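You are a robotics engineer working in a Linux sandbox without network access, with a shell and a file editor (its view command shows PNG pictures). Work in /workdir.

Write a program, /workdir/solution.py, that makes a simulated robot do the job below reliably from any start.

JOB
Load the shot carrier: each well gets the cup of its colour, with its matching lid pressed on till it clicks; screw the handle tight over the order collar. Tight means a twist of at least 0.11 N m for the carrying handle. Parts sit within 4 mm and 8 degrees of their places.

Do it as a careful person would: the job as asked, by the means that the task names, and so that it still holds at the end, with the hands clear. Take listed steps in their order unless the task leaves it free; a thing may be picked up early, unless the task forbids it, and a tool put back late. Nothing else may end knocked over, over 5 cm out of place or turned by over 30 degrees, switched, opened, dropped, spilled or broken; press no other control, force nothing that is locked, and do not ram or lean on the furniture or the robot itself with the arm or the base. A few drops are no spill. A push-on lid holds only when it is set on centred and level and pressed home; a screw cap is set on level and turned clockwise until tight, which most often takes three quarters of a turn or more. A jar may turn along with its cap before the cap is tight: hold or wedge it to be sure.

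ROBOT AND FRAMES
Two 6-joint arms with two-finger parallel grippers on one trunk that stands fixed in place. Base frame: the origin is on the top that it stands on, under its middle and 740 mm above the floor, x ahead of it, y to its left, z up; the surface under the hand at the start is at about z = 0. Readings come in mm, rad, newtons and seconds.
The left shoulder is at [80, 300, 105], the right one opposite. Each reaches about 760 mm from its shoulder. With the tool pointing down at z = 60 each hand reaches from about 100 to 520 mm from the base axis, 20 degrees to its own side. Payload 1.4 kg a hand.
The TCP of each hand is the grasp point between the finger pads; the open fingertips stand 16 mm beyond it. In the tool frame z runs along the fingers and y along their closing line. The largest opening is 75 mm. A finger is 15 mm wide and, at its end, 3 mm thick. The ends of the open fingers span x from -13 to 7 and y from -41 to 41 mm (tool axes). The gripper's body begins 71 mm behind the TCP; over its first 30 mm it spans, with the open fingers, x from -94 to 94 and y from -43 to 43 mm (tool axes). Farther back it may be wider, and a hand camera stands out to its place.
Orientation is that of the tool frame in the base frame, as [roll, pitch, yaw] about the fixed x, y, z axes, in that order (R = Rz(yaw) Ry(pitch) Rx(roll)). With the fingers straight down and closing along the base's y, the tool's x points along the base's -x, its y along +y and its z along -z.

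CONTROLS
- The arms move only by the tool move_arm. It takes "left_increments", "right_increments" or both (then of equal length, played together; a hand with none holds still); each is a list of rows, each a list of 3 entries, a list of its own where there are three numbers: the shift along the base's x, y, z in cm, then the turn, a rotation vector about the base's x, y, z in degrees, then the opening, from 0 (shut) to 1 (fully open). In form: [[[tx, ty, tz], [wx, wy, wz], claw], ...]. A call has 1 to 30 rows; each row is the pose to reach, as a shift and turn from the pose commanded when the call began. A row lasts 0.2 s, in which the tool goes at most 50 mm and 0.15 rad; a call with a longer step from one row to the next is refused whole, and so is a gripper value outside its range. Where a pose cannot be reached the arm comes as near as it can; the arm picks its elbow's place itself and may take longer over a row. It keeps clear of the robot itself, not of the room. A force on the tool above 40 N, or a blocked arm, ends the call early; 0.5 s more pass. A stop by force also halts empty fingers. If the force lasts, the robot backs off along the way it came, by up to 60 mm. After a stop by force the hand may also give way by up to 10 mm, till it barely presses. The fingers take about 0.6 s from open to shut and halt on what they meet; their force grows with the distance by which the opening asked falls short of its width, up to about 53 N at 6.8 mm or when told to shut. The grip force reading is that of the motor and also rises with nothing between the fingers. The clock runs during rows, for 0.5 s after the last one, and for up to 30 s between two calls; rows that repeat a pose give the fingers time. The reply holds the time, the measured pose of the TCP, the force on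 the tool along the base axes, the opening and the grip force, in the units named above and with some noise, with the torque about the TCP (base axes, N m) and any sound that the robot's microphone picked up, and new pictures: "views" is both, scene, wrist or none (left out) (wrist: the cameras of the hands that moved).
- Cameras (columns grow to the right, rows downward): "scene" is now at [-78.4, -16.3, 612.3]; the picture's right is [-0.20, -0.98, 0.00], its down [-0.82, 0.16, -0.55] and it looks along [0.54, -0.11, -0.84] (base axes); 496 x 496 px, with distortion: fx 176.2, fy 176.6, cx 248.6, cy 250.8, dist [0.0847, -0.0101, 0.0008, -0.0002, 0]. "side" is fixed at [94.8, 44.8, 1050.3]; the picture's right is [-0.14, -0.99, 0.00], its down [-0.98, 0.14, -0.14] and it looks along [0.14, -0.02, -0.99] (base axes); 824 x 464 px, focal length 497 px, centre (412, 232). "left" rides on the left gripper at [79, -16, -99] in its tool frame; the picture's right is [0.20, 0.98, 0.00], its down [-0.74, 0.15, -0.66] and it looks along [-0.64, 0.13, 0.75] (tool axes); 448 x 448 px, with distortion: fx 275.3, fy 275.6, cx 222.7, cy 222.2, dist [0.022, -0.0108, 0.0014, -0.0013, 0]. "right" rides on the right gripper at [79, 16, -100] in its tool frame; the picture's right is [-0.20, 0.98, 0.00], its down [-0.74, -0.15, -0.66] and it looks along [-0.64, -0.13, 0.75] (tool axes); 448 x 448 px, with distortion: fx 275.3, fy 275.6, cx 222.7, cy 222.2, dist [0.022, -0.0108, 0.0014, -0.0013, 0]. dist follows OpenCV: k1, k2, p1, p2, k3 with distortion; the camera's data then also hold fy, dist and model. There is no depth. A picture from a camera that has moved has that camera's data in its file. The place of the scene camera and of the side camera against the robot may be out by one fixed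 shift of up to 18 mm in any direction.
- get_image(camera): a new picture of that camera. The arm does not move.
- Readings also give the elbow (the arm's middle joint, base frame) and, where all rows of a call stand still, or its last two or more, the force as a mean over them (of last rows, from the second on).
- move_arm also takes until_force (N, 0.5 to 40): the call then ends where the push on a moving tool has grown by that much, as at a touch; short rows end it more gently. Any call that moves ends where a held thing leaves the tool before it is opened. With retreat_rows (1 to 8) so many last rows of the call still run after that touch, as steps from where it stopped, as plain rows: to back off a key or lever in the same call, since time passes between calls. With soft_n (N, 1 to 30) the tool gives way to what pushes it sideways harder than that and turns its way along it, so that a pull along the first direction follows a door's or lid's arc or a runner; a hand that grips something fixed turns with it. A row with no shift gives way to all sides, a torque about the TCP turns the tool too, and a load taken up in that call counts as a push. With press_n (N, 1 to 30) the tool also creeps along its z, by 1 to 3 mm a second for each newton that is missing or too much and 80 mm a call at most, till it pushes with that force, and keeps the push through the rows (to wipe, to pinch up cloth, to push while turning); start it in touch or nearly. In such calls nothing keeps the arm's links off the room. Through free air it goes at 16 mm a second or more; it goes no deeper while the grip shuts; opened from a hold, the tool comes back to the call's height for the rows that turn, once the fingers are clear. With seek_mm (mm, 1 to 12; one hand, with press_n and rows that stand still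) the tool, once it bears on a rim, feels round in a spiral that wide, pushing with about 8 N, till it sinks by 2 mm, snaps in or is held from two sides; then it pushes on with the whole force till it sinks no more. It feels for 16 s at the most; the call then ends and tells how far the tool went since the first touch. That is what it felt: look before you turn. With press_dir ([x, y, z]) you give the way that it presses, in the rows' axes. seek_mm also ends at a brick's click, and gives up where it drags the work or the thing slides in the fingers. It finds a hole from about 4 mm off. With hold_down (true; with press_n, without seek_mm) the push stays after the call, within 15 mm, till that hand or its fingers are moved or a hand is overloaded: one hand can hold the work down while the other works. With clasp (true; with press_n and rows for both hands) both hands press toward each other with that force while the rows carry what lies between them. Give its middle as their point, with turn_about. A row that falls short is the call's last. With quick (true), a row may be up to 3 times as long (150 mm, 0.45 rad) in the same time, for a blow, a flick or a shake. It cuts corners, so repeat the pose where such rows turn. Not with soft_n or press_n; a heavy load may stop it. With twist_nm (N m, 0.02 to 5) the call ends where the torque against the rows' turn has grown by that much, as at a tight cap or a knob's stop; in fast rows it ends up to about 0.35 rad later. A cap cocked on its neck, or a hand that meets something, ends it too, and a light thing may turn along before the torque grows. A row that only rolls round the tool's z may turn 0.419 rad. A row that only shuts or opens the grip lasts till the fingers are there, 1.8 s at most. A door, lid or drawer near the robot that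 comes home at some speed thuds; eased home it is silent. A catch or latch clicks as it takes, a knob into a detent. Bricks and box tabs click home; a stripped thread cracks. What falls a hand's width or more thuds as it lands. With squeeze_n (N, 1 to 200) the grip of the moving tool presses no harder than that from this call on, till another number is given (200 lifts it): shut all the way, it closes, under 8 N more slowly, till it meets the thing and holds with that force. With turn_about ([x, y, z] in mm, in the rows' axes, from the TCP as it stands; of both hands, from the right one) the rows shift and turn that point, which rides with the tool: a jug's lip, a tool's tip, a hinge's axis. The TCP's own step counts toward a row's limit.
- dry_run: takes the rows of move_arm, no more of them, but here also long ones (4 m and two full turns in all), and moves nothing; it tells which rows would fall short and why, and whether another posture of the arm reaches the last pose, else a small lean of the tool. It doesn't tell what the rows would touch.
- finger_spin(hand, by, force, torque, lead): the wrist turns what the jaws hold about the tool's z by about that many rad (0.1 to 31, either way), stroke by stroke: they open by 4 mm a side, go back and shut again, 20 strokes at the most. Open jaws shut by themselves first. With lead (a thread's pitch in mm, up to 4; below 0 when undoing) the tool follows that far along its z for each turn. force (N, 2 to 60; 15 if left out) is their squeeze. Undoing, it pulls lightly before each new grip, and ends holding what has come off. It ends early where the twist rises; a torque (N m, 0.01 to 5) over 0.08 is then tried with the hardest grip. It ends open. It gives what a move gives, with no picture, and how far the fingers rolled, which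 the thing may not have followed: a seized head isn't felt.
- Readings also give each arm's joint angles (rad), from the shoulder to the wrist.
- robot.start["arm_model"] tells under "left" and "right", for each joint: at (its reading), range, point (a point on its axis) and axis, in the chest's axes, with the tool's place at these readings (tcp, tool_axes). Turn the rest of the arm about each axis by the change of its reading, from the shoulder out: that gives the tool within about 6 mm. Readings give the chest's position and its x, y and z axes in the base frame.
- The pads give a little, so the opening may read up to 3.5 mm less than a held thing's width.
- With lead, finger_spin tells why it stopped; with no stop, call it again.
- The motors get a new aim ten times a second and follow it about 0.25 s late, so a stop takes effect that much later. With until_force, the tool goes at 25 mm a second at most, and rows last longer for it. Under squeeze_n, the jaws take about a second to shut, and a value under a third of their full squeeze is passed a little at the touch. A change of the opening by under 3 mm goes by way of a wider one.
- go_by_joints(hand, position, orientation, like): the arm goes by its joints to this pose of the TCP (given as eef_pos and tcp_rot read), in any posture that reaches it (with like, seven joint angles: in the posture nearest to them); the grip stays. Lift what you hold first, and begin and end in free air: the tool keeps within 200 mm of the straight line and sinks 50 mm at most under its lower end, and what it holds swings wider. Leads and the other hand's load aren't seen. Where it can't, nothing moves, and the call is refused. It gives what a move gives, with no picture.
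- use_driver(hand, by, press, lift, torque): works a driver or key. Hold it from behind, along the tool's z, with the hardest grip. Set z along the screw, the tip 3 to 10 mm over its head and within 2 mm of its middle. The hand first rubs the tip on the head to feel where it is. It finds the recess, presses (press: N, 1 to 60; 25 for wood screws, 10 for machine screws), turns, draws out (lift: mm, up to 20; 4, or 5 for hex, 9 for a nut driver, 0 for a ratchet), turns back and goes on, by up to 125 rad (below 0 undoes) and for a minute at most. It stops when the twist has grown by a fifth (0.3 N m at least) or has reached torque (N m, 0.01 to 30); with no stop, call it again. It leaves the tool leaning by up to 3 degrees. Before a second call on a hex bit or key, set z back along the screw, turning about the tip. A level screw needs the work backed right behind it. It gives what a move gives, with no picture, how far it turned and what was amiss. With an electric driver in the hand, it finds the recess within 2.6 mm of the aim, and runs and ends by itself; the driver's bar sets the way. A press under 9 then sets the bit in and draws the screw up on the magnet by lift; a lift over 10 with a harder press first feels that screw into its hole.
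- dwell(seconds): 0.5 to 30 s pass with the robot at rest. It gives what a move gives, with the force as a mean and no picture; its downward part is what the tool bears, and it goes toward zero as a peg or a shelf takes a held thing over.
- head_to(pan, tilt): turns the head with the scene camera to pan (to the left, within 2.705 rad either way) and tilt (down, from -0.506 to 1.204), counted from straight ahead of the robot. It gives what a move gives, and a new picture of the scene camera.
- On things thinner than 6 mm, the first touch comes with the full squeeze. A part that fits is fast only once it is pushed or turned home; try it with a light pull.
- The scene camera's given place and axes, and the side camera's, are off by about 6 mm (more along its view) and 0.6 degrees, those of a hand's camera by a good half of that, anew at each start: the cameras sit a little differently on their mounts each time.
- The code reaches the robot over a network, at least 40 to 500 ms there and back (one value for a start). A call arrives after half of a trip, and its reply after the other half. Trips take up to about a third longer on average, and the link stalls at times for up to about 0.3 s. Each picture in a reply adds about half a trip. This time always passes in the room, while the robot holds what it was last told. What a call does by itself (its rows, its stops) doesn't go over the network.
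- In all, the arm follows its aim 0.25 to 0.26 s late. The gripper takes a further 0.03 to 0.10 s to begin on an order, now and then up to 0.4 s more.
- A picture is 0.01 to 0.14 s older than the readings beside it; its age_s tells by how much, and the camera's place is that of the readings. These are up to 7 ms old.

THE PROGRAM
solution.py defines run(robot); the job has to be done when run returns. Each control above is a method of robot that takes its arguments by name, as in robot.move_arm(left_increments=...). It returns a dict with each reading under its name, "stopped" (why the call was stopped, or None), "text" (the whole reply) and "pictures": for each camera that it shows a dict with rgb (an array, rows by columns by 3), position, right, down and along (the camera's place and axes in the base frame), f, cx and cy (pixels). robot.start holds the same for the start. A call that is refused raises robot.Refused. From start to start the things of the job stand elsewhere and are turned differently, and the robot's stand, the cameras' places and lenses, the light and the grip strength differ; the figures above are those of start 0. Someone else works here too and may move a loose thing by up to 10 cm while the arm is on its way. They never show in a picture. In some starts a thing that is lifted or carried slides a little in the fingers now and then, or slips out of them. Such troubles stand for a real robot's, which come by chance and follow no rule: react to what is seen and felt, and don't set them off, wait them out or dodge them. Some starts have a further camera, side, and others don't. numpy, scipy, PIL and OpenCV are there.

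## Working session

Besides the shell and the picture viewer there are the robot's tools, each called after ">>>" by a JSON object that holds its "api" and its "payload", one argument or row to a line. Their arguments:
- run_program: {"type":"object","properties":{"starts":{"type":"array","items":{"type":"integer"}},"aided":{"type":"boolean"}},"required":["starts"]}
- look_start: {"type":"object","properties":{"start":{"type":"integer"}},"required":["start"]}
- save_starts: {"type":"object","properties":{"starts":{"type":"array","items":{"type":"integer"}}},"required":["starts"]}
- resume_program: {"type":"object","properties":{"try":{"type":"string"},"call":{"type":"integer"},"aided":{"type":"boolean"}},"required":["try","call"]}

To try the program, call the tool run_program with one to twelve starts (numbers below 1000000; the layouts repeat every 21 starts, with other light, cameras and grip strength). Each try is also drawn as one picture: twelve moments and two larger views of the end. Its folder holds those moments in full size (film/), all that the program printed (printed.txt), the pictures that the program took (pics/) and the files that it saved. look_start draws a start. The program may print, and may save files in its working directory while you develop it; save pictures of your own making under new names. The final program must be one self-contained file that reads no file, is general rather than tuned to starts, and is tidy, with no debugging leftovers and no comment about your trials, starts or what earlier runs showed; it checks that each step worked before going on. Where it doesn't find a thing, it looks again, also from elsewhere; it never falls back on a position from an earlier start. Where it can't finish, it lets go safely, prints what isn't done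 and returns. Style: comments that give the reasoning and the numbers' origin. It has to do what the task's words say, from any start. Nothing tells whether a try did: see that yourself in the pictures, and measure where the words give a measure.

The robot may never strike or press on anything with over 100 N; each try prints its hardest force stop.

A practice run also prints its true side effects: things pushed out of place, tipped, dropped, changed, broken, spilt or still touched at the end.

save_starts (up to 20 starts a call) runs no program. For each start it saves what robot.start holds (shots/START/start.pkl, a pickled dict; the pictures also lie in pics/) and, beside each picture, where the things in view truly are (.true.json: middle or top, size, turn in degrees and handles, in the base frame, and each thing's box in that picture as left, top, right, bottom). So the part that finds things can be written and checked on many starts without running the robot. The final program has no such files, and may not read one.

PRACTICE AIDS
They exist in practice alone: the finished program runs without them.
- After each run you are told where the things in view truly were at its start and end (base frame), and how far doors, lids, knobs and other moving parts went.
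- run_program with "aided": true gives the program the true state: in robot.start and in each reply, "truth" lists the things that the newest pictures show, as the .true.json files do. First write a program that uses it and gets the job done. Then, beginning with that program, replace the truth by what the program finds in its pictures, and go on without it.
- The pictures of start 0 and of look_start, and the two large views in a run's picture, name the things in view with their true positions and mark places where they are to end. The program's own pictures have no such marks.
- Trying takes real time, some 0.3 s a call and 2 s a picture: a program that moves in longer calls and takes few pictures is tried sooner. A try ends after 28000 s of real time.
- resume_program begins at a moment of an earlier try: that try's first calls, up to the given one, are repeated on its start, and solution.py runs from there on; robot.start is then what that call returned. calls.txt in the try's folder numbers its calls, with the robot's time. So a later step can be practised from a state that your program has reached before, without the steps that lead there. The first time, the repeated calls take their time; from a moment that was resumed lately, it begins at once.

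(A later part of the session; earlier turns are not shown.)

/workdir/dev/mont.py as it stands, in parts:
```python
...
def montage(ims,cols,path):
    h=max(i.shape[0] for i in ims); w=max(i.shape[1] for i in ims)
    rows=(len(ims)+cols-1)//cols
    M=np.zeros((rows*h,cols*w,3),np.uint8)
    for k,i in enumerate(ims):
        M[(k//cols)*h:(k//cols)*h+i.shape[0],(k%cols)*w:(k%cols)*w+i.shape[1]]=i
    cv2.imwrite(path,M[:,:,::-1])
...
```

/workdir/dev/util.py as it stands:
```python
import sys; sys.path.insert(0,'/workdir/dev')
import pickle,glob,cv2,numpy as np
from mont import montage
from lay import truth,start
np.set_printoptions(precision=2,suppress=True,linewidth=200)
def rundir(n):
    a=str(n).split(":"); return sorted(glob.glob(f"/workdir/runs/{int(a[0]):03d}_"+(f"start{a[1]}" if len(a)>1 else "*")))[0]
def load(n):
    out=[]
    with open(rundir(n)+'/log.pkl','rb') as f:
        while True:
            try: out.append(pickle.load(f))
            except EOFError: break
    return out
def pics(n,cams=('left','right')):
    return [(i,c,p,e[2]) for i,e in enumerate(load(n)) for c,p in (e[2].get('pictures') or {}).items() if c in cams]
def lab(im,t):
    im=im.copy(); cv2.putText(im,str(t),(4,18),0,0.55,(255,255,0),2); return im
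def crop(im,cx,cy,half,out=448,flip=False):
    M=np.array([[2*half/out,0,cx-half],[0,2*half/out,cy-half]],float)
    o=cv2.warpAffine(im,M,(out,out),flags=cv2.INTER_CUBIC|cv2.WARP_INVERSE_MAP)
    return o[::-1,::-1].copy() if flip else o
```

>>> {"api": "run_program", "payload": {
  "starts": [4040,3046,3059,3060,3061,3062,3063,3064,3065,3066,3068,3069]
}}

```text
start 4040: the program ran to its end; ended at 954 s after 418 calls; force stops 0; side effects: none; picture: runs/064_start4040/film.png
truly, at the start (base frame, mm): shot carrier middle [439.0, 121.0, 25.0], turned -49.0 degrees; green shot cup middle [327.0, 36.0, 26.0], turned -6.0 degrees; yellow shot cup middle [320.0, 230.0, 26.0], turned 175.0 degrees; red shot cup middle [423.0, 347.0, 26.0], turned 84.0 degrees; order collar middle [332.0, -88.0, 10.0], turned 16.0 degrees; green shot lid middle [230.0, -84.0, 6.0], turned -111.0 degrees; yellow shot lid middle [202.0, 137.0, 6.0], turned -136.0 degrees; red shot lid middle [110.0, 99.0, 6.0], turned -64.0 degrees; carrying handle middle [51.0, -136.0, 52.0], turned -106.0 degrees; blue shot lid middle [191.0, -163.0, 6.0], turned -135.0 degrees; blue shot cup middle [601.0, 219.0, 26.0], turned -135.0 degrees; leaflet middle [566.0, -117.0, 133.0], turned -138.0 degrees
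truly, at the end (base frame, mm): shot carrier middle [439.0, 122.0, 25.0], turned -51.0 degrees; green shot cup middle [447.0, 72.0, 42.0], turned 6.0 degrees; yellow shot cup middle [478.0, 153.0, 42.0], turned 169.0 degrees; red shot cup middle [393.0, 139.0, 42.0], turned 48.0 degrees; order collar middle [439.0, 122.0, 26.0], turned 60.0 degrees; green shot lid middle [447.0, 72.0, 66.0], turned -78.0 degrees; yellow shot lid middle [478.0, 153.0, 66.0], turned -117.0 degrees; red shot lid middle [393.0, 139.0, 66.0], turned -36.0 degrees; carrying handle middle [439.0, 122.0, 88.0], turned 33.0 degrees; blue shot lid middle [191.0, -163.0, 6.0], turned -135.0 degrees; blue shot cup middle [601.0, 219.0, 26.0], turned -135.0 degrees
The carrier is loaded: each lid clicked, and the handle took 0.22 N m.

start 3046: the program ran to its end; ended at 1300 s after 530 calls; force stops 0; side effects: none; picture: runs/064_start3046/film.png
truly, at the start (base frame, mm): shot carrier middle [415.0, -53.0, 25.0], turned -169.0 degrees; green shot cup middle [600.0, 57.0, 26.0], turned -107.0 degrees; yellow shot cup middle [767.0, 37.0, 26.0], turned -104.0 degrees; red shot cup middle [511.0, -194.0, 26.0], turned -122.0 degrees; order collar middle [309.0, -210.0, 10.0], turned 114.0 degrees; green shot lid middle [255.0, 5.0, 6.0], turned -146.0 degrees; yellow shot lid middle [276.0, 154.0, 6.0], turned -166.0 degrees; red shot lid middle [76.0, -123.0, 6.0], turned -44.0 degrees; carrying handle middle [87.0, -160.0, 52.0], turned 127.0 degrees; leaflet middle [444.0, -357.0, 133.0], turned -180.0 degrees; blue shot lid middle [170.0, -100.0, 6.0], turned 180.0 degrees; blue shot cup middle [730.0, -120.0, 26.0], turned 180.0 degrees
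truly, at the end (base frame, mm): shot carrier middle [413.0, -52.0, 25.0], turned -171.0 degrees; green shot cup middle [367.0, -34.0, 42.0], turned -140.0 degrees; yellow shot cup middle [420.0, -101.0, 42.0], turned -97.0 degrees; red shot cup middle [451.0, -21.0, 42.0], turned -101.0 degrees; order collar middle [413.0, -51.0, 26.0], turned 167.0 degrees; green shot lid middle [367.0, -34.0, 66.0], turned -139.0 degrees; yellow shot lid middle [420.0, -101.0, 66.0], turned 156.0 degrees; red shot lid middle [451.0, -21.0, 66.0], turned -69.0 degrees; carrying handle middle [413.0, -52.0, 88.0], turned 156.0 degrees; leaflet middle [444.0, -357.0, 133.0], turned -180.0 degrees; blue shot lid middle [170.0, -100.0, 6.0], turned 180.0 degrees
Trouble with the green cup: the green cup is not where it was.
The carrier is loaded: each lid clicked, and the handle took 0.22 N m.

start 3059: the program ran to its end; ended at 975 s after 463 calls; force stops 0; side effects: none; picture: runs/064_start3059/film.png
truly, at the start (base frame, mm): shot carrier middle [455.0, -6.0, 25.0], turned 5.0 degrees; green shot cup middle [217.0, -61.0, 26.0], turned -24.0 degrees; yellow shot cup middle [200.0, 232.0, 26.0], turned 21.0 degrees; red shot cup middle [202.0, 65.0, 26.0], turned 62.0 degrees; order collar middle [307.0, -26.0, 10.0], turned -6.0 degrees; green shot lid middle [310.0, 168.0, 6.0], turned -31.0 degrees; yellow shot lid middle [304.0, -160.0, 6.0], turned 93.0 degrees; red shot lid middle [241.0, -283.0, 6.0], turned -160.0 degrees; carrying handle middle [398.0, -175.0, 52.0], turned -138.0 degrees; blue shot cup middle [420.0, 280.0, 26.0], turned -90.0 degrees; blue shot lid middle [400.0, -280.0, 6.0], turned -90.0 degrees; leaflet middle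 [659.0, 10.0, 133.0], turned -90.0 degrees
truly, at the end (base frame, mm): shot carrier middle [456.0, -8.0, 25.0], turned 2.0 degrees; green shot cup middle [499.0, -32.0, 42.0], turned -56.0 degrees; yellow shot cup middle [453.0, 43.0, 42.0], turned -24.0 degrees; red shot cup middle [412.0, -35.0, 42.0], turned 27.0 degrees; order collar middle [455.0, -8.0, 26.0], turned -11.0 degrees; green shot lid middle [499.0, -32.0, 66.0], turned -64.0 degrees; yellow shot lid middle [453.0, 43.0, 66.0], turned 112.0 degrees; red shot lid middle [412.0, -35.0, 66.0], turned -90.0 degrees; carrying handle middle [456.0, -8.0, 88.0], turned -109.0 degrees; blue shot lid middle [400.0, -280.0, 6.0], turned -90.0 degrees; blue shot cup middle [420.0, 280.0, 26.0], turned -90.0 degrees
The carrier is loaded: each lid clicked, and the handle took 0.35 N m.

start 3060: the program ran to its end; ended at 1124 s after 465 calls; force stops 0; side effects: none; picture: runs/064_start3060/film.png
truly, at the start (base frame, mm): shot carrier middle [417.0, 11.0, 25.0], turned 7.0 degrees; green shot cup middle [278.0, 195.0, 26.0], turned 11.0 degrees; yellow shot cup middle [502.0, 172.0, 26.0], turned -132.0 degrees; red shot cup middle [274.0, 85.0, 26.0], turned 71.0 degrees; order collar middle [422.0, -139.0, 10.0], turned 104.0 degrees; green shot lid middle [302.0, -172.0, 6.0], turned 71.0 degrees; yellow shot lid middle [148.0, 87.0, 6.0], turned -64.0 degrees; red shot lid middle [219.0, -152.0, 6.0], turned 87.0 degrees; carrying handle middle [533.0, -263.0, 52.0], turned 153.0 degrees; blue shot cup middle [420.0, 330.0, 26.0], turned -90.0 degrees; blue shot lid middle [400.0, -230.0, 6.0], turned -90.0 degrees; leaflet middle [666.0, 36.0, 133.0], turned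 -91.0 degrees
truly, at the end (base frame, mm): shot carrier middle [417.0, 11.0, 25.0], turned 7.0 degrees; green shot cup middle [463.0, -9.0, 42.0], turned -11.0 degrees; yellow shot cup middle [410.0, 61.0, 42.0], turned -150.0 degrees; red shot cup middle [377.0, -19.0, 42.0], turned 51.0 degrees; order collar middle [417.0, 11.0, 26.0], turned 91.0 degrees; green shot lid middle [463.0, -9.0, 66.0], turned 80.0 degrees; yellow shot lid middle [410.0, 61.0, 66.0], turned -28.0 degrees; red shot lid middle [377.0, -19.0, 66.0], turned 105.0 degrees; carrying handle middle [417.0, 11.0, 88.0], turned -153.0 degrees; blue shot cup middle [420.0, 330.0, 26.0], turned -90.0 degrees; blue shot lid middle [400.0, -230.0, 6.0], turned -90.0 degrees
The carrier is loaded: each lid clicked, and the handle took 0.40 N m.

start 3061: the program ran to its end; ended at 1150 s after 432 calls; force stops 0; side effects: none; picture: runs/064_start3061/film.png
truly, at the start (base frame, mm): shot carrier middle [426.0, -60.0, 25.0], turned 95.0 degrees; green shot cup middle [258.0, 76.0, 26.0], turned -148.0 degrees; yellow shot cup middle [302.0, 283.0, 26.0], turned -102.0 degrees; red shot cup middle [431.0, 84.0, 26.0], turned -125.0 degrees; order collar middle [427.0, -215.0, 10.0], turned -6.0 degrees; green shot lid middle [280.0, -47.0, 6.0], turned 77.0 degrees; yellow shot lid middle [338.0, -230.0, 6.0], turned 126.0 degrees; red shot lid middle [307.0, -343.0, 6.0], turned -42.0 degrees; carrying handle middle [201.0, -62.0, 52.0], turned 160.0 degrees; blue shot cup middle [420.0, 230.0, 26.0], turned -90.0 degrees; blue shot lid middle [400.0, -330.0, 6.0], turned -90.0 degrees; leaflet middle [641.0, -23.0, 133.0], turned -91.0 degrees
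truly, at the end (base frame, mm): shot carrier middle [427.0, -60.0, 25.0], turned 96.0 degrees; green shot cup middle [448.0, -15.0, 42.0], turned -154.0 degrees; yellow shot cup middle [377.0, -64.0, 42.0], turned -147.0 degrees; red shot cup middle [455.0, -100.0, 42.0], turned -154.0 degrees; order collar middle [427.0, -60.0, 26.0], turned 34.0 degrees; green shot lid middle [448.0, -15.0, 66.0], turned -175.0 degrees; yellow shot lid middle [377.0, -64.0, 66.0], turned 148.0 degrees; red shot lid middle [455.0, -100.0, 66.0], turned -5.0 degrees; carrying handle middle [427.0, -60.0, 88.0], turned 167.0 degrees; blue shot lid middle [400.0, -330.0, 6.0], turned -90.0 degrees; blue shot cup middle [420.0, 230.0, 26.0], turned -90.0 degrees
The carrier is loaded: each lid clicked, and the handle took 0.27 N m.

start 3062: the program ran to its end; ended at 1050 s after 438 calls; force stops 0; side effects: none; picture: runs/064_start3062/film.png
truly, at the start (base frame, mm): shot carrier middle [226.0, -123.0, 25.0], turned 139.0 degrees; green shot cup middle [344.0, 59.0, 26.0], turned 166.0 degrees; yellow shot cup middle [274.0, 314.0, 26.0], turned -11.0 degrees; red shot cup middle [481.0, 80.0, 26.0], turned -26.0 degrees; order collar middle [410.0, -126.0, 10.0], turned 132.0 degrees; green shot lid middle [500.0, -248.0, 6.0], turned -3.0 degrees; yellow shot lid middle [484.0, -77.0, 6.0], turned 176.0 degrees; red shot lid middle [313.0, -355.0, 6.0], turned -163.0 degrees; carrying handle middle [490.0, -341.0, 52.0], turned 35.0 degrees; blue shot cup middle [420.0, 280.0, 26.0], turned -90.0 degrees; blue shot lid middle [400.0, -280.0, 6.0], turned -90.0 degrees; leaflet middle [659.0, 10.0, 133.0], turned -90.0 degrees
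truly, at the end (base frame, mm): shot carrier middle [226.0, -123.0, 25.0], turned 138.0 degrees; green shot cup middle [210.0, -76.0, 42.0], turned 171.0 degrees; yellow shot cup middle [192.0, -160.0, 42.0], turned -97.0 degrees; red shot cup middle [274.0, -134.0, 42.0], turned -61.0 degrees; order collar middle [226.0, -122.0, 26.0], turned 153.0 degrees; green shot lid middle [210.0, -76.0, 66.0], turned -3.0 degrees; yellow shot lid middle [192.0, -160.0, 66.0], turned 175.0 degrees; red shot lid middle [274.0, -134.0, 66.0], turned -112.0 degrees; carrying handle middle [226.0, -123.0, 88.0], turned 127.0 degrees; blue shot lid middle [400.0, -280.0, 6.0], turned -90.0 degrees; blue shot cup middle [420.0, 280.0, 26.0], turned -90.0 degrees
The carrier is loaded: each lid clicked, and the handle took 0.34 N m.

start 3063: the program ran to its end; ended at 1174 s after 466 calls; force stops 0; side effects: none; picture: runs/064_start3063/film.png
truly, at the start (base frame, mm): shot carrier middle [395.0, 199.0, 25.0], turned 87.0 degrees; green shot cup middle [135.0, 96.0, 26.0], turned 178.0 degrees; yellow shot cup middle [219.0, 293.0, 26.0], turned 83.0 degrees; order collar middle [343.0, 72.0, 10.0], turned 139.0 degrees; green shot lid middle [216.0, 201.0, 6.0], turned -32.0 degrees; yellow shot lid middle [597.0, -171.0, 6.0], turned -43.0 degrees; red shot lid middle [161.0, -115.0, 6.0], turned -156.0 degrees; carrying handle middle [395.0, -231.0, 52.0], turned 22.0 degrees; blue shot cup middle [420.0, 430.0, 26.0], turned -90.0 degrees; blue shot lid middle [400.0, -130.0, 6.0], turned -90.0 degrees; leaflet middle [631.0, 125.0, 133.0], turned -84.0 degrees
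truly, at the end (base frame, mm): shot carrier middle [395.0, 199.0, 25.0], turned 87.0 degrees; green shot cup middle [421.0, 242.0, 42.0], turned -117.0 degrees; yellow shot cup middle [345.0, 202.0, 42.0], turned 24.0 degrees; red shot cup middle [417.0, 155.0, 42.0], turned 140.0 degrees; order collar middle [396.0, 199.0, 26.0], turned 153.0 degrees; green shot lid middle [421.0, 242.0, 66.0], turned -48.0 degrees; yellow shot lid middle [345.0, 202.0, 66.0], turned -16.0 degrees; red shot lid middle [417.0, 155.0, 66.0], turned -100.0 degrees; carrying handle middle [395.0, 199.0, 88.0], turned 127.0 degrees; blue shot cup middle [420.0, 430.0, 26.0], turned -90.0 degrees; blue shot lid middle [400.0, -130.0, 6.0], turned -90.0 degrees
The carrier is loaded: each lid clicked, and the handle took 0.39 N m.

start 3064: the program ran to its end; ended at 1195 s after 490 calls; force stops 0; side effects: none; picture: runs/064_start3064/film.png
truly, at the start (base frame, mm): shot carrier middle [417.0, -34.0, 25.0], turned -121.0 degrees; green shot cup middle [203.0, 267.0, 26.0], turned -63.0 degrees; yellow shot cup middle [305.0, 368.0, 26.0], turned 69.0 degrees; red shot cup middle [495.0, 173.0, 26.0], turned 69.0 degrees; order collar middle [517.0, -206.0, 10.0], turned -76.0 degrees; green shot lid middle [188.0, 125.0, 6.0], turned 39.0 degrees; yellow shot lid middle [275.0, -227.0, 6.0], turned 151.0 degrees; red shot lid middle [246.0, -17.0, 6.0], turned -86.0 degrees; carrying handle middle [484.0, -328.0, 52.0], turned -114.0 degrees; blue shot cup middle [420.0, 330.0, 26.0], turned -90.0 degrees; blue shot lid middle [400.0, -230.0, 6.0], turned -90.0 degrees; leaflet middle [655.0, 80.0, 133.0], turned -89.0 degrees
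truly, at the end (base frame, mm): shot carrier middle [417.0, -34.0, 25.0], turned -122.0 degrees; green shot cup middle [372.0, -59.0, 42.0], turned -140.0 degrees; yellow shot cup middle [458.0, -61.0, 42.0], turned -15.0 degrees; red shot cup middle [417.0, 16.0, 42.0], turned 46.0 degrees; order collar middle [417.0, -35.0, 26.0], turned -33.0 degrees; green shot lid middle [372.0, -59.0, 66.0], turned 3.0 degrees; yellow shot lid middle [458.0, -61.0, 66.0], turned 163.0 degrees; red shot lid middle [417.0, 16.0, 66.0], turned -67.0 degrees; carrying handle middle [417.0, -34.0, 88.0], turned -49.0 degrees; blue shot cup middle [420.0, 330.0, 26.0], turned -90.0 degrees; blue shot lid middle [400.0, -230.0, 6.0], turned -90.0 degrees
The carrier is loaded: each lid clicked, and the handle took 0.34 N m.

start 3065: the program ran to its end; ended at 1128 s after 462 calls; force stops 0; side effects: none; picture: runs/064_start3065/film.png
truly, at the start (base frame, mm): shot carrier middle [340.0, -49.0, 25.0], turned 162.0 degrees; green shot cup middle [206.0, 273.0, 26.0], turned -6.0 degrees; yellow shot cup middle [377.0, 224.0, 26.0], turned -19.0 degrees; red shot cup middle [506.0, -78.0, 26.0], turned 17.0 degrees; order collar middle [182.0, 29.0, 10.0], turned 170.0 degrees; green shot lid middle [495.0, -194.0, 6.0], turned -157.0 degrees; yellow shot lid middle [319.0, -212.0, 6.0], turned -6.0 degrees; red shot lid middle [206.0, -251.0, 6.0], turned 119.0 degrees; carrying handle middle [488.0, 216.0, 52.0], turned -138.0 degrees; blue shot cup middle [420.0, 330.0, 26.0], turned -90.0 degrees; blue shot lid middle [400.0, -230.0, 6.0], turned -90.0 degrees; leaflet middle [659.0, 60.0, 133.0], turned -90.0 degrees
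truly, at the end (base frame, mm): shot carrier middle [339.0, -49.0, 25.0], turned 162.0 degrees; green shot cup middle [306.0, -13.0, 42.0], turned -89.0 degrees; yellow shot cup middle [323.0, -97.0, 42.0], turned -62.0 degrees; red shot cup middle [388.0, -40.0, 42.0], turned -3.0 degrees; order collar middle [339.0, -50.0, 26.0], turned 161.0 degrees; green shot lid middle [306.0, -13.0, 66.0], turned -173.0 degrees; yellow shot lid middle [323.0, -97.0, 66.0], turned 12.0 degrees; red shot lid middle [388.0, -40.0, 66.0], turned 178.0 degrees; carrying handle middle [339.0, -49.0, 88.0], turned -150.0 degrees; blue shot cup middle [420.0, 330.0, 26.0], turned -90.0 degrees; blue shot lid middle [400.0, -230.0, 6.0], turned -90.0 degrees
Trouble with the collar: the collar is not where it was.
The carrier is loaded: each lid clicked, and the handle took 0.27 N m.

start 3066: the program ran to its end; ended at 1017 s after 458 calls; force stops 0; side effects: none; picture: runs/064_start3066/film.png
truly, at the start (base frame, mm): shot carrier middle [400.0, -102.0, 25.0], turned -70.0 degrees; green shot cup middle [301.0, 46.0, 26.0], turned 18.0 degrees; yellow shot cup middle [203.0, 221.0, 26.0], turned -10.0 degrees; red shot cup middle [218.0, -145.0, 26.0], turned 55.0 degrees; order collar middle [402.0, -263.0, 10.0], turned -35.0 degrees; green shot lid middle [426.0, -465.0, 6.0], turned -27.0 degrees; yellow shot lid middle [207.0, 45.0, 6.0], turned -46.0 degrees; red shot lid middle [588.0, -286.0, 6.0], turned 3.0 degrees; carrying handle middle [248.0, -291.0, 52.0], turned 93.0 degrees; blue shot cup middle [420.0, 230.0, 26.0], turned -90.0 degrees; blue shot lid middle [400.0, -330.0, 6.0], turned -90.0 degrees; leaflet middle [644.0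, 41.0, 133.0], turned -91.0 degrees
truly, at the end (base frame, mm): shot carrier middle [400.0, -102.0, 25.0], turned -71.0 degrees; green shot cup middle [390.0, -150.0, 42.0], turned -13.0 degrees; yellow shot cup middle [447.0, -86.0, 42.0], turned -128.0 degrees; red shot cup middle [362.0, -68.0, 42.0], turned 48.0 degrees; order collar middle [401.0, -102.0, 26.0], turned -33.0 degrees; green shot lid middle [390.0, -150.0, 66.0], turned 18.0 degrees; yellow shot lid middle [447.0, -86.0, 66.0], turned -84.0 degrees; red shot lid middle [362.0, -68.0, 66.0], turned 37.0 degrees; carrying handle middle [400.0, -102.0, 88.0], turned 176.0 degrees; blue shot lid middle [400.0, -330.0, 6.0], turned -90.0 degrees; blue shot cup middle [420.0, 230.0, 26.0], turned -90.0 degrees
The carrier is loaded: each lid clicked, and the handle took 0.37 N m.

start 3068: the program ran to its end; ended at 989 s after 455 calls; force stops 0; side effects: none; picture: runs/064_start3068/film.png
truly, at the start (base frame, mm): shot carrier middle [402.0, -62.0, 25.0], turned -76.0 degrees; green shot cup middle [183.0, -126.0, 26.0], turned 92.0 degrees; yellow shot cup middle [398.0, 135.0, 26.0], turned 12.0 degrees; red shot cup middle [336.0, 215.0, 26.0], turned -108.0 degrees; order collar middle [413.0, -248.0, 10.0], turned -150.0 degrees; green shot lid middle [274.0, 133.0, 6.0], turned -95.0 degrees; yellow shot lid middle [226.0, -233.0, 6.0], turned -86.0 degrees; red shot lid middle [254.0, -338.0, 6.0], turned 111.0 degrees; carrying handle middle [143.0, -219.0, 52.0], turned -147.0 degrees; blue shot cup middle [420.0, 230.0, 26.0], turned -90.0 degrees; blue shot lid middle [400.0, -330.0, 6.0], turned -90.0 degrees; leaflet middle [630.0, 2.0, 133.0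], turned -89.0 degrees
truly, at the end (base frame, mm): shot carrier middle [402.0, -64.0, 25.0], turned -79.0 degrees; green shot cup middle [385.0, -112.0, 42.0], turned 85.0 degrees; yellow shot cup middle [450.0, -55.0, 42.0], turned -6.0 degrees; red shot cup middle [368.0, -27.0, 42.0], turned -141.0 degrees; order collar middle [402.0, -64.0, 26.0], turned -106.0 degrees; green shot lid middle [385.0, -112.0, 66.0], turned -131.0 degrees; yellow shot lid middle [450.0, -55.0, 66.0], turned -17.0 degrees; red shot lid middle [368.0, -27.0, 66.0], turned 122.0 degrees; carrying handle middle [402.0, -64.0, 88.0], turned -133.0 degrees; blue shot lid middle [400.0, -330.0, 6.0], turned -90.0 degrees; blue shot cup middle [420.0, 230.0, 26.0], turned -90.0 degrees
The carrier is loaded: each lid clicked, and the handle took 0.35 N m.

start 3069: the program ran to its end; ended at 860 s after 411 calls; force stops 0; side effects: none; picture: runs/064_start3069/film.png
truly, at the start (base frame, mm): shot carrier middle [286.0, -36.0, 25.0], turned -88.0 degrees; green shot cup middle [149.0, -158.0, 26.0], turned 46.0 degrees; yellow shot cup middle [348.0, 106.0, 26.0], turned -14.0 degrees; red shot cup middle [184.0, 196.0, 26.0], turned -65.0 degrees; order collar middle [480.0, -283.0, 10.0], turned 122.0 degrees; green shot lid middle [423.0, -110.0, 6.0], turned 126.0 degrees; yellow shot lid middle [203.0, 106.0, 6.0], turned -135.0 degrees; red shot lid middle [300.0, -191.0, 6.0], turned -25.0 degrees; carrying handle middle [129.0, 9.0, 52.0], turned 97.0 degrees; blue shot cup middle [370.0, 280.0, 26.0], turned -90.0 degrees; blue shot lid middle [350.0, -280.0, 6.0], turned -90.0 degrees; leaflet middle [598.0, 15.0, 133.0], turned -93.0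 degrees
truly, at the end (base frame, mm): shot carrier middle [286.0, -36.0, 25.0], turned -88.0 degrees; green shot cup middle [261.0, -80.0, 42.0], turned 94.0 degrees; yellow shot cup middle [335.0, -34.0, 42.0], turned -32.0 degrees; red shot cup middle [259.0, 6.0, 42.0], turned -122.0 degrees; order collar middle [286.0, -35.0, 26.0], turned 148.0 degrees; green shot lid middle [261.0, -80.0, 66.0], turned 96.0 degrees; yellow shot lid middle [335.0, -34.0, 66.0], turned -131.0 degrees; red shot lid middle [259.0, 6.0, 66.0], turned 8.0 degrees; carrying handle middle [286.0, -36.0, 88.0], turned 110.0 degrees; blue shot cup middle [370.0, 280.0, 26.0], turned -90.0 degrees; blue shot lid middle [350.0, -280.0, 6.0], turned -90.0 degrees
The carrier is loaded: each lid clicked, and the handle took 0.29 N m.
```

```bash
cd /workdir; cp -r src src_064; df -h /workdir | tail -1
```

```text
/dev/vda        252G   26G   56G  32% /
```

>>> {"api": "run_program", "payload": {
  "starts": [3070,3071,3072,3073,3074,3075,3076,3077,3088,3095,3098,3109]
}}

```text
start 3070: the program ran to its end; ended at 1185 s after 469 calls; force stops 0; side effects: none; picture: runs/065_start3070/film.png
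truly, at the start (base frame, mm): shot carrier middle [439.0, -59.0, 25.0], turned -6.0 degrees; green shot cup middle [417.0, 92.0, 26.0], turned 56.0 degrees; yellow shot cup middle [245.0, 185.0, 26.0], turned -129.0 degrees; red shot cup middle [254.0, 46.0, 26.0], turned 100.0 degrees; order collar middle [480.0, -342.0, 10.0], turned 73.0 degrees; green shot lid middle [599.0, -378.0, 6.0], turned -5.0 degrees; yellow shot lid middle [342.0, -219.0, 6.0], turned 64.0 degrees; red shot lid middle [256.0, -97.0, 6.0], turned -156.0 degrees; carrying handle middle [314.0, -20.0, 52.0], turned 172.0 degrees; blue shot lid middle [400.0, -380.0, 6.0], turned -90.0 degrees; blue shot cup middle [420.0, 180.0, 26.0], turned -90.0 degrees; leaflet middle [658.0, -87.0, 133.0], turned -88.0 degrees
truly, at the end (base frame, mm): shot carrier middle [439.0, -60.0, 25.0], turned -6.0 degrees; green shot cup middle [479.0, -89.0, 42.0], turned 54.0 degrees; yellow shot cup middle [444.0, -11.0, 42.0], turned -150.0 degrees; red shot cup middle [394.0, -79.0, 42.0], turned 57.0 degrees; order collar middle [439.0, -59.0, 26.0], turned 178.0 degrees; green shot lid middle [479.0, -89.0, 66.0], turned -11.0 degrees; yellow shot lid middle [444.0, -11.0, 66.0], turned 85.0 degrees; red shot lid middle [394.0, -79.0, 66.0], turned -168.0 degrees; carrying handle middle [439.0, -60.0, 88.0], turned -174.0 degrees; blue shot lid middle [400.0, -380.0, 6.0], turned -90.0 degrees; blue shot cup middle [420.0, 180.0, 26.0], turned -90.0 degrees
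Trouble with the red cup: the red cup is not where it was.
The carrier is loaded: each lid clicked, and the handle took 0.36 N m.

start 3071: the program ran to its end; ended at 1199 s after 445 calls; force stops 0; side effects: none; picture: runs/065_start3071/film.png
truly, at the start (base frame, mm): shot carrier middle [409.0, -107.0, 25.0], turned -175.0 degrees; green shot cup middle [203.0, 260.0, 26.0], turned -137.0 degrees; yellow shot cup middle [372.0, 101.0, 26.0], turned -25.0 degrees; red shot cup middle [279.0, 159.0, 26.0], turned -108.0 degrees; order collar middle [313.0, -285.0, 10.0], turned 11.0 degrees; green shot lid middle [492.0, 99.0, 6.0], turned -19.0 degrees; yellow shot lid middle [268.0, -162.0, 6.0], turned 174.0 degrees; red shot lid middle [475.0, -363.0, 6.0], turned 89.0 degrees; carrying handle middle [299.0, -428.0, 52.0], turned -15.0 degrees; blue shot cup middle [420.0, 230.0, 26.0], turned -90.0 degrees; blue shot lid middle [400.0, -330.0, 6.0], turned -90.0 degrees; leaflet middle [660.0, -72.0, 133.0], turned -92.0 degrees
truly, at the end (base frame, mm): shot carrier middle [409.0, -105.0, 25.0], turned -177.0 degrees; green shot cup middle [363.0, -82.0, 42.0], turned 143.0 degrees; yellow shot cup middle [411.0, -155.0, 42.0], turned -53.0 degrees; red shot cup middle [450.0, -78.0, 42.0], turned -144.0 degrees; order collar middle [408.0, -104.0, 26.0], turned 43.0 degrees; green shot lid middle [363.0, -82.0, 66.0], turned -46.0 degrees; yellow shot lid middle [411.0, -155.0, 66.0], turned 162.0 degrees; red shot lid middle [450.0, -78.0, 66.0], turned 128.0 degrees; carrying handle middle [409.0, -105.0, 88.0], turned 76.0 degrees; blue shot lid middle [400.0, -330.0, 6.0], turned -90.0 degrees; blue shot cup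 middle [420.0, 230.0, 26.0], turned -90.0 degrees
Trouble with the collar: the collar is not where it was.
The carrier is loaded: each lid clicked, and the handle took 0.34 N m.

start 3072: the program ran to its end; ended at 938 s after 428 calls; force stops 0; side effects: none; picture: runs/065_start3072/film.png
truly, at the start (base frame, mm): shot carrier middle [273.0, 0.0, 25.0], turned 45.0 degrees; green shot cup middle [72.0, 144.0, 26.0], turned 123.0 degrees; yellow shot cup middle [226.0, 195.0, 26.0], turned -153.0 degrees; red shot cup middle [375.0, 190.0, 26.0], turned 138.0 degrees; order collar middle [484.0, -222.0, 10.0], turned 115.0 degrees; green shot lid middle [490.0, -382.0, 6.0], turned -119.0 degrees; yellow shot lid middle [267.0, -191.0, 6.0], turned -163.0 degrees; red shot lid middle [237.0, -329.0, 6.0], turned 25.0 degrees; carrying handle middle [443.0, 99.0, 52.0], turned -93.0 degrees; blue shot cup middle [370.0, 280.0, 26.0], turned -90.0 degrees; blue shot lid middle [350.0, -280.0, 6.0], turned -90.0 degrees; leaflet middle [608.0, 29.0, 133.0], turned -92.0 degrees
truly, at the end (base frame, mm): shot carrier middle [274.0, 2.0, 25.0], turned 41.0 degrees; green shot cup middle [322.0, 11.0, 42.0], turned 125.0 degrees; yellow shot cup middle [241.0, 40.0, 42.0], turned 161.0 degrees; red shot cup middle [258.0, -44.0, 42.0], turned 104.0 degrees; order collar middle [275.0, 3.0, 26.0], turned -162.0 degrees; green shot lid middle [322.0, 11.0, 66.0], turned -60.0 degrees; yellow shot lid middle [241.0, 40.0, 66.0], turned -132.0 degrees; red shot lid middle [258.0, -44.0, 66.0], turned 114.0 degrees; carrying handle middle [274.0, 2.0, 88.0], turned -87.0 degrees; blue shot cup middle [370.0, 280.0, 26.0], turned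 -90.0 degrees; blue shot lid middle [350.0, -280.0, 6.0], turned -90.0 degrees
The carrier is loaded: each lid clicked, and the handle took 0.22 N m.

start 3073: the program ran to its end; ended at 1010 s after 440 calls; force stops 0; side effects: none; picture: runs/065_start3073/film.png
truly, at the start (base frame, mm): shot carrier middle [251.0, 144.0, 25.0], turned 17.0 degrees; green shot cup middle [164.0, -151.0, 26.0], turned 113.0 degrees; yellow shot cup middle [270.0, -47.0, 26.0], turned -114.0 degrees; red shot cup middle [451.0, 175.0, 26.0], turned 117.0 degrees; order collar middle [348.0, -33.0, 10.0], turned 61.0 degrees; green shot lid middle [460.0, 47.0, 6.0], turned -162.0 degrees; yellow shot lid middle [236.0, -304.0, 6.0], turned -11.0 degrees; red shot lid middle [367.0, -170.0, 6.0], turned -132.0 degrees; carrying handle middle [273.0, -206.0, 52.0], turned -94.0 degrees; blue shot cup middle [420.0, 280.0, 26.0], turned -90.0 degrees; blue shot lid middle [400.0, -280.0, 6.0], turned -90.0 degrees; leaflet middle [658.0, -16.0, 133.0], turned -91.0 degrees
truly, at the end (base frame, mm): shot carrier middle [251.0, 144.0, 25.0], turned 17.0 degrees; green shot cup middle [299.0, 133.0, 42.0], turned -174.0 degrees; yellow shot cup middle [236.0, 192.0, 42.0], turned -67.0 degrees; red shot cup middle [217.0, 107.0, 42.0], turned 102.0 degrees; order collar middle [251.0, 144.0, 26.0], turned 96.0 degrees; green shot lid middle [299.0, 133.0, 66.0], turned -165.0 degrees; yellow shot lid middle [236.0, 192.0, 66.0], turned 13.0 degrees; red shot lid middle [217.0, 107.0, 66.0], turned -83.0 degrees; carrying handle middle [251.0, 144.0, 88.0], turned 17.0 degrees; blue shot lid middle [400.0, -280.0, 6.0], turned -90.0 degrees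; blue shot cup middle [420.0, 280.0, 26.0], turned -90.0 degrees
Trouble with the red lid: the red lid is not where it was.
The carrier is loaded: each lid clicked, and the handle took 0.34 N m.

start 3074: the program ran to its end; ended at 901 s after 424 calls; force stops 0; side effects: none; picture: runs/065_start3074/film.png
truly, at the start (base frame, mm): shot carrier middle [439.0, 121.0, 25.0], turned -49.0 degrees; green shot cup middle [327.0, 36.0, 26.0], turned -6.0 degrees; yellow shot cup middle [320.0, 230.0, 26.0], turned 175.0 degrees; red shot cup middle [423.0, 347.0, 26.0], turned 84.0 degrees; order collar middle [332.0, -88.0, 10.0], turned 16.0 degrees; green shot lid middle [230.0, -84.0, 6.0], turned -111.0 degrees; yellow shot lid middle [202.0, 137.0, 6.0], turned -136.0 degrees; red shot lid middle [110.0, 99.0, 6.0], turned -64.0 degrees; carrying handle middle [51.0, -136.0, 52.0], turned -106.0 degrees; blue shot lid middle [191.0, -163.0, 6.0], turned -135.0 degrees; blue shot cup middle [601.0, 219.0, 26.0], turned -135.0 degrees; leaflet middle [566.0, -117.0, 133.0], turned -138.0 degrees
truly, at the end (base frame, mm): shot carrier middle [439.0, 121.0, 25.0], turned -49.0 degrees; green shot cup middle [448.0, 73.0, 42.0], turned 9.0 degrees; yellow shot cup middle [476.0, 155.0, 42.0], turned 171.0 degrees; red shot cup middle [392.0, 138.0, 42.0], turned 50.0 degrees; order collar middle [439.0, 122.0, 26.0], turned 96.0 degrees; green shot lid middle [448.0, 73.0, 66.0], turned -76.0 degrees; yellow shot lid middle [476.0, 155.0, 66.0], turned -116.0 degrees; red shot lid middle [392.0, 138.0, 66.0], turned -33.0 degrees; carrying handle middle [439.0, 121.0, 88.0], turned 54.0 degrees; blue shot lid middle [191.0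, -163.0, 6.0], turned -135.0 degrees; blue shot cup middle [601.0, 219.0, 26.0], turned -135.0 degrees
The carrier is loaded: each lid clicked, and the handle took 0.32 N m.

start 3075: the program ran to its end; ended at 1095 s after 450 calls; force stops 0; side effects: none; picture: runs/065_start3075/film.png
truly, at the start (base frame, mm): shot carrier middle [173.0, 41.0, 25.0], turned -60.0 degrees; green shot cup middle [363.0, 114.0, 26.0], turned 12.0 degrees; yellow shot cup middle [346.0, -60.0, 26.0], turned -73.0 degrees; red shot cup middle [470.0, 191.0, 26.0], turned 73.0 degrees; order collar middle [488.0, 46.0, 10.0], turned -8.0 degrees; green shot lid middle [580.0, -279.0, 6.0], turned 94.0 degrees; yellow shot lid middle [438.0, -58.0, 6.0], turned 79.0 degrees; red shot lid middle [207.0, -206.0, 6.0], turned 157.0 degrees; carrying handle middle [430.0, 22.0, 52.0], turned -53.0 degrees; blue shot cup middle [420.0, 330.0, 26.0], turned -90.0 degrees; blue shot lid middle [400.0, -230.0, 6.0], turned -90.0 degrees; leaflet middle [659.0, 60.0, 133.0], turned -90.0 degrees
truly, at the end (base frame, mm): shot carrier middle [173.0, 40.0, 25.0], turned -61.0 degrees; green shot cup middle [171.0, -11.0, 42.0], turned -28.0 degrees; yellow shot cup middle [216.0, 64.0, 42.0], turned -47.0 degrees; red shot cup middle [130.0, 65.0, 42.0], turned 9.0 degrees; order collar middle [172.0, 41.0, 26.0], turned -137.0 degrees; green shot lid middle [171.0, -11.0, 66.0], turned 159.0 degrees; yellow shot lid middle [216.0, 64.0, 66.0], turned 62.0 degrees; red shot lid middle [130.0, 65.0, 66.0], turned -126.0 degrees; carrying handle middle [173.0, 40.0, 88.0], turned -44.0 degrees; blue shot cup middle [420.0, 330.0, 26.0], turned -90.0 degrees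; blue shot lid middle [400.0, -230.0, 6.0], turned -90.0 degrees
The carrier is loaded: each lid clicked, and the handle took 0.26 N m.

start 3076: the program ran to its end; ended at 1064 s after 474 calls; force stops 0; side effects: none; picture: runs/065_start3076/film.png
truly, at the start (base frame, mm): shot carrier middle [369.0, -18.0, 25.0], turned -81.0 degrees; green shot cup middle [290.0, 161.0, 26.0], turned 18.0 degrees; yellow shot cup middle [196.0, 89.0, 26.0], turned -2.0 degrees; red shot cup middle [403.0, 150.0, 26.0], turned 26.0 degrees; order collar middle [274.0, -190.0, 10.0], turned -35.0 degrees; green shot lid middle [270.0, -325.0, 6.0], turned -33.0 degrees; yellow shot lid middle [365.0, -207.0, 6.0], turned -16.0 degrees; red shot lid middle [128.0, -96.0, 6.0], turned 106.0 degrees; carrying handle middle [517.0, -69.0, 52.0], turned -127.0 degrees; blue shot cup middle [420.0, 230.0, 26.0], turned -90.0 degrees; blue shot lid middle [400.0, -330.0, 6.0], turned -90.0 degrees; leaflet middle [659.0, -40.0, 133.0], turned -90.0 degrees
truly, at the end (base frame, mm): shot carrier middle [368.0, -19.0, 25.0], turned -83.0 degrees; green shot cup middle [348.0, -65.0, 42.0], turned -4.0 degrees; yellow shot cup middle [417.0, -13.0, 42.0], turned -32.0 degrees; red shot cup middle [337.0, 22.0, 42.0], turned 33.0 degrees; order collar middle [368.0, -18.0, 26.0], turned -24.0 degrees; green shot lid middle [348.0, -65.0, 66.0], turned 31.0 degrees; yellow shot lid middle [417.0, -13.0, 66.0], turned 4.0 degrees; red shot lid middle [337.0, 22.0, 66.0], turned 139.0 degrees; carrying handle middle [368.0, -19.0, 88.0], turned -80.0 degrees; blue shot lid middle [400.0, -330.0, 6.0], turned -90.0 degrees; blue shot cup middle [420.0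, 230.0, 26.0], turned -90.0 degrees
Trouble with the yellow cup: the yellow cup is not where it was.
The carrier is loaded: each lid clicked, and the handle took 0.28 N m.

start 3077: the program ran to its end; ended at 1266 s after 511 calls; force stops 0; side effects: none; picture: runs/065_start3077/film.png
truly, at the start (base frame, mm): shot carrier middle [342.0, -152.0, 25.0], turned 89.0 degrees; green shot cup middle [500.0, -37.0, 26.0], turned -65.0 degrees; yellow shot cup middle [152.0, 80.0, 26.0], turned 142.0 degrees; red shot cup middle [410.0, 22.0, 26.0], turned 158.0 degrees; order collar middle [361.0, -428.0, 10.0], turned 130.0 degrees; green shot lid middle [722.0, -398.0, 6.0], turned 97.0 degrees; yellow shot lid middle [307.0, -349.0, 6.0], turned 65.0 degrees; red shot lid middle [420.0, -398.0, 6.0], turned -51.0 degrees; carrying handle middle [535.0, -171.0, 52.0], turned -166.0 degrees; blue shot cup middle [276.0, 106.0, 26.0], turned -45.0 degrees; leaflet middle [634.0, 88.0, 133.0], turned -43.0 degrees; blue shot lid middle [658.0, -304.0, 6.0], turned -45.0 degrees
truly, at the end (base frame, mm): shot carrier middle [341.0, -151.0, 25.0], turned 86.0 degrees; green shot cup middle [367.0, -110.0, 42.0], turned -71.0 degrees; yellow shot cup middle [290.0, -149.0, 42.0], turned 96.0 degrees; red shot cup middle [362.0, -196.0, 42.0], turned 151.0 degrees; order collar middle [341.0, -152.0, 26.0], turned 120.0 degrees; green shot lid middle [367.0, -110.0, 66.0], turned 136.0 degrees; yellow shot lid middle [290.0, -149.0, 66.0], turned 109.0 degrees; red shot lid middle [362.0, -196.0, 66.0], turned -19.0 degrees; carrying handle middle [341.0, -151.0, 88.0], turned -117.0 degrees; blue shot cup middle [276.0, 106.0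, 26.0], turned -45.0 degrees
Trouble with the yellow lid: the yellow lid does not go into its seat.
The carrier is loaded: each lid clicked, and the handle took 0.28 N m.

start 3088: the program ran to its end; ended at 1467 s after 576 calls; force stops 0; side effects: none; picture: runs/065_start3088/film.png
truly, at the start (base frame, mm): shot carrier middle [415.0, -53.0, 25.0], turned -169.0 degrees; green shot cup middle [600.0, 57.0, 26.0], turned -107.0 degrees; yellow shot cup middle [767.0, 37.0, 26.0], turned -104.0 degrees; red shot cup middle [511.0, -194.0, 26.0], turned -122.0 degrees; order collar middle [309.0, -210.0, 10.0], turned 114.0 degrees; green shot lid middle [255.0, 5.0, 6.0], turned -146.0 degrees; yellow shot lid middle [276.0, 154.0, 6.0], turned -166.0 degrees; red shot lid middle [76.0, -123.0, 6.0], turned -44.0 degrees; carrying handle middle [87.0, -160.0, 52.0], turned 127.0 degrees; leaflet middle [444.0, -357.0, 133.0], turned -180.0 degrees; blue shot lid middle [170.0, -100.0, 6.0], turned 180.0 degrees; blue shot cup middle [730.0, -120.0, 26.0], turned 180.0 degrees
truly, at the end (base frame, mm): shot carrier middle [414.0, -52.0, 25.0], turned -170.0 degrees; green shot cup middle [368.0, -33.0, 42.0], turned -130.0 degrees; yellow shot cup middle [421.0, -101.0, 42.0], turned -97.0 degrees; red shot cup middle [452.0, -20.0, 42.0], turned -101.0 degrees; order collar middle [414.0, -51.0, 26.0], turned 167.0 degrees; green shot lid middle [368.0, -33.0, 66.0], turned -164.0 degrees; yellow shot lid middle [421.0, -101.0, 66.0], turned 157.0 degrees; red shot lid middle [452.0, -20.0, 66.0], turned -68.0 degrees; carrying handle middle [414.0, -52.0, 88.0], turned 137.0 degrees; blue shot lid middle [170.0, -100.0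, 6.0], turned 180.0 degrees; leaflet middle [444.0, -357.0, 133.0], turned -180.0 degrees
Trouble with the red cup: the red cup is not where it was.
The carrier is loaded: each lid clicked, and the handle took 0.26 N m.

start 3095: the program ran to its end; ended at 923 s after 434 calls; force stops 0; side effects: none; picture: runs/065_start3095/film.png
truly, at the start (base frame, mm): shot carrier middle [439.0, 121.0, 25.0], turned -49.0 degrees; green shot cup middle [327.0, 36.0, 26.0], turned -6.0 degrees; yellow shot cup middle [320.0, 230.0, 26.0], turned 175.0 degrees; red shot cup middle [423.0, 347.0, 26.0], turned 84.0 degrees; order collar middle [332.0, -88.0, 10.0], turned 16.0 degrees; green shot lid middle [230.0, -84.0, 6.0], turned -111.0 degrees; yellow shot lid middle [202.0, 137.0, 6.0], turned -136.0 degrees; red shot lid middle [110.0, 99.0, 6.0], turned -64.0 degrees; carrying handle middle [51.0, -136.0, 52.0], turned -106.0 degrees; blue shot lid middle [191.0, -163.0, 6.0], turned -135.0 degrees; blue shot cup middle [601.0, 219.0, 26.0], turned -135.0 degrees; leaflet middle [566.0, -117.0, 133.0], turned -138.0 degrees
truly, at the end (base frame, mm): shot carrier middle [439.0, 122.0, 25.0], turned -50.0 degrees; green shot cup middle [448.0, 72.0, 42.0], turned 8.0 degrees; yellow shot cup middle [477.0, 155.0, 42.0], turned 173.0 degrees; red shot cup middle [392.0, 138.0, 42.0], turned 47.0 degrees; order collar middle [440.0, 122.0, 26.0], turned 64.0 degrees; green shot lid middle [448.0, 72.0, 66.0], turned -77.0 degrees; yellow shot lid middle [477.0, 155.0, 66.0], turned -116.0 degrees; red shot lid middle [392.0, 138.0, 66.0], turned -43.0 degrees; carrying handle middle [439.0, 122.0, 88.0], turned 45.0 degrees; blue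 shot lid middle [191.0, -163.0, 6.0], turned -135.0 degrees; blue shot cup middle [601.0, 219.0, 26.0], turned -135.0 degrees
The carrier is loaded: each lid clicked, and the handle took 0.28 N m.

start 3098: the program ran to its end; ended at 1105 s after 466 calls; force stops 0; side effects: none; picture: runs/065_start3098/film.png
truly, at the start (base frame, mm): shot carrier middle [342.0, -152.0, 25.0], turned 89.0 degrees; green shot cup middle [500.0, -37.0, 26.0], turned -65.0 degrees; yellow shot cup middle [152.0, 80.0, 26.0], turned 142.0 degrees; red shot cup middle [410.0, 22.0, 26.0], turned 158.0 degrees; order collar middle [361.0, -428.0, 10.0], turned 130.0 degrees; green shot lid middle [722.0, -398.0, 6.0], turned 97.0 degrees; yellow shot lid middle [307.0, -349.0, 6.0], turned 65.0 degrees; red shot lid middle [420.0, -398.0, 6.0], turned -51.0 degrees; carrying handle middle [535.0, -171.0, 52.0], turned -166.0 degrees; blue shot cup middle [276.0, 106.0, 26.0], turned -45.0 degrees; leaflet middle [634.0, 88.0, 133.0], turned -43.0 degrees; blue shot lid middle [658.0, -304.0, 6.0], turned -45.0 degrees
truly, at the end (base frame, mm): shot carrier middle [340.0, -151.0, 25.0], turned 86.0 degrees; green shot cup middle [367.0, -110.0, 42.0], turned -67.0 degrees; yellow shot cup middle [290.0, -147.0, 42.0], turned 96.0 degrees; red shot cup middle [361.0, -196.0, 42.0], turned 111.0 degrees; order collar middle [340.0, -151.0, 26.0], turned 140.0 degrees; green shot lid middle [367.0, -110.0, 66.0], turned 135.0 degrees; yellow shot lid middle [290.0, -147.0, 66.0], turned 116.0 degrees; red shot lid middle [361.0, -196.0, 66.0], turned -20.0 degrees; carrying handle middle [340.0, -151.0, 88.0], turned -115.0 degrees; blue shot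 cup middle [276.0, 106.0, 26.0], turned -45.0 degrees
Trouble with the yellow lid: the yellow lid is not where it was.
The carrier is loaded: each lid clicked, and the handle took 0.24 N m.

start 3109: the program ran to its end; ended at 1532 s after 554 calls; force stops 0; side effects: none; picture: runs/065_start3109/film.png
truly, at the start (base frame, mm): shot carrier middle [415.0, -53.0, 25.0], turned -169.0 degrees; green shot cup middle [600.0, 57.0, 26.0], turned -107.0 degrees; yellow shot cup middle [767.0, 37.0, 26.0], turned -104.0 degrees; red shot cup middle [511.0, -194.0, 26.0], turned -122.0 degrees; order collar middle [309.0, -210.0, 10.0], turned 114.0 degrees; green shot lid middle [255.0, 5.0, 6.0], turned -146.0 degrees; yellow shot lid middle [276.0, 154.0, 6.0], turned -166.0 degrees; red shot lid middle [76.0, -123.0, 6.0], turned -44.0 degrees; carrying handle middle [87.0, -160.0, 52.0], turned 127.0 degrees; leaflet middle [444.0, -357.0, 133.0], turned -180.0 degrees; blue shot lid middle [170.0, -100.0, 6.0], turned 180.0 degrees; blue shot cup middle [730.0, -120.0, 26.0], turned 180.0 degrees
truly, at the end (base frame, mm): shot carrier middle [410.0, -49.0, 25.0], turned -176.0 degrees; green shot cup middle [366.0, -26.0, 42.0], turned -136.0 degrees; yellow shot cup middle [413.0, -98.0, 42.0], turned -103.0 degrees; red shot cup middle [452.0, -23.0, 42.0], turned -106.0 degrees; order collar middle [410.0, -49.0, 26.0], turned 163.0 degrees; green shot lid middle [366.0, -26.0, 66.0], turned -168.0 degrees; yellow shot lid middle [413.0, -98.0, 66.0], turned 151.0 degrees; red shot lid middle [452.0, -23.0, 66.0], turned -74.0 degrees; carrying handle middle [410.0, -49.0, 88.0], turned 140.0 degrees; blue shot lid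 middle [170.0, -100.0, 6.0], turned 180.0 degrees; leaflet middle [444.0, -357.0, 133.0], turned -180.0 degrees
The carrier is loaded: each lid clicked, and the handle took 0.24 N m.
```

```bash
cd /workdir/runs/065_start3077; head -3 calls.txt | cut -c1-300; wc -l calls.txt; ls pics | wc -l; grep -n "squeeze" calls.txt | cut -c1-160; ls pics | sed -n '1,6p'
```

```text
1 1.4 s move_arm
2 2.9 s move_arm
3 3.2 s get_image
511 calls.txt
396
000_left.json
000_left.png
000_right.json
000_right.png
000_scene.json
000_scene.png
```

```bash
cd /workdir/dev; cat > t99.py <<'E'
from lib import *
import glob
fs=[f for f in sorted(glob.glob('/workdir/runs/065_start3077/pics/*.png')) if 'scene' not in f and 'side' not in f]
print(len(fs))
sel=fs[int(sys.argv[1]):int(sys.argv[2]):int(sys.argv[3])]
ims=[lab(cv2.resize(cv2.imread(f)[::-1,::-1,::-1].copy(),(200,200)),f.split('/')[-1][:-4]) for f in sel]
montage(ims,7,'/workdir/out/m99.png')
E
python3 t99.py 60 130 2
```

```text
191
```

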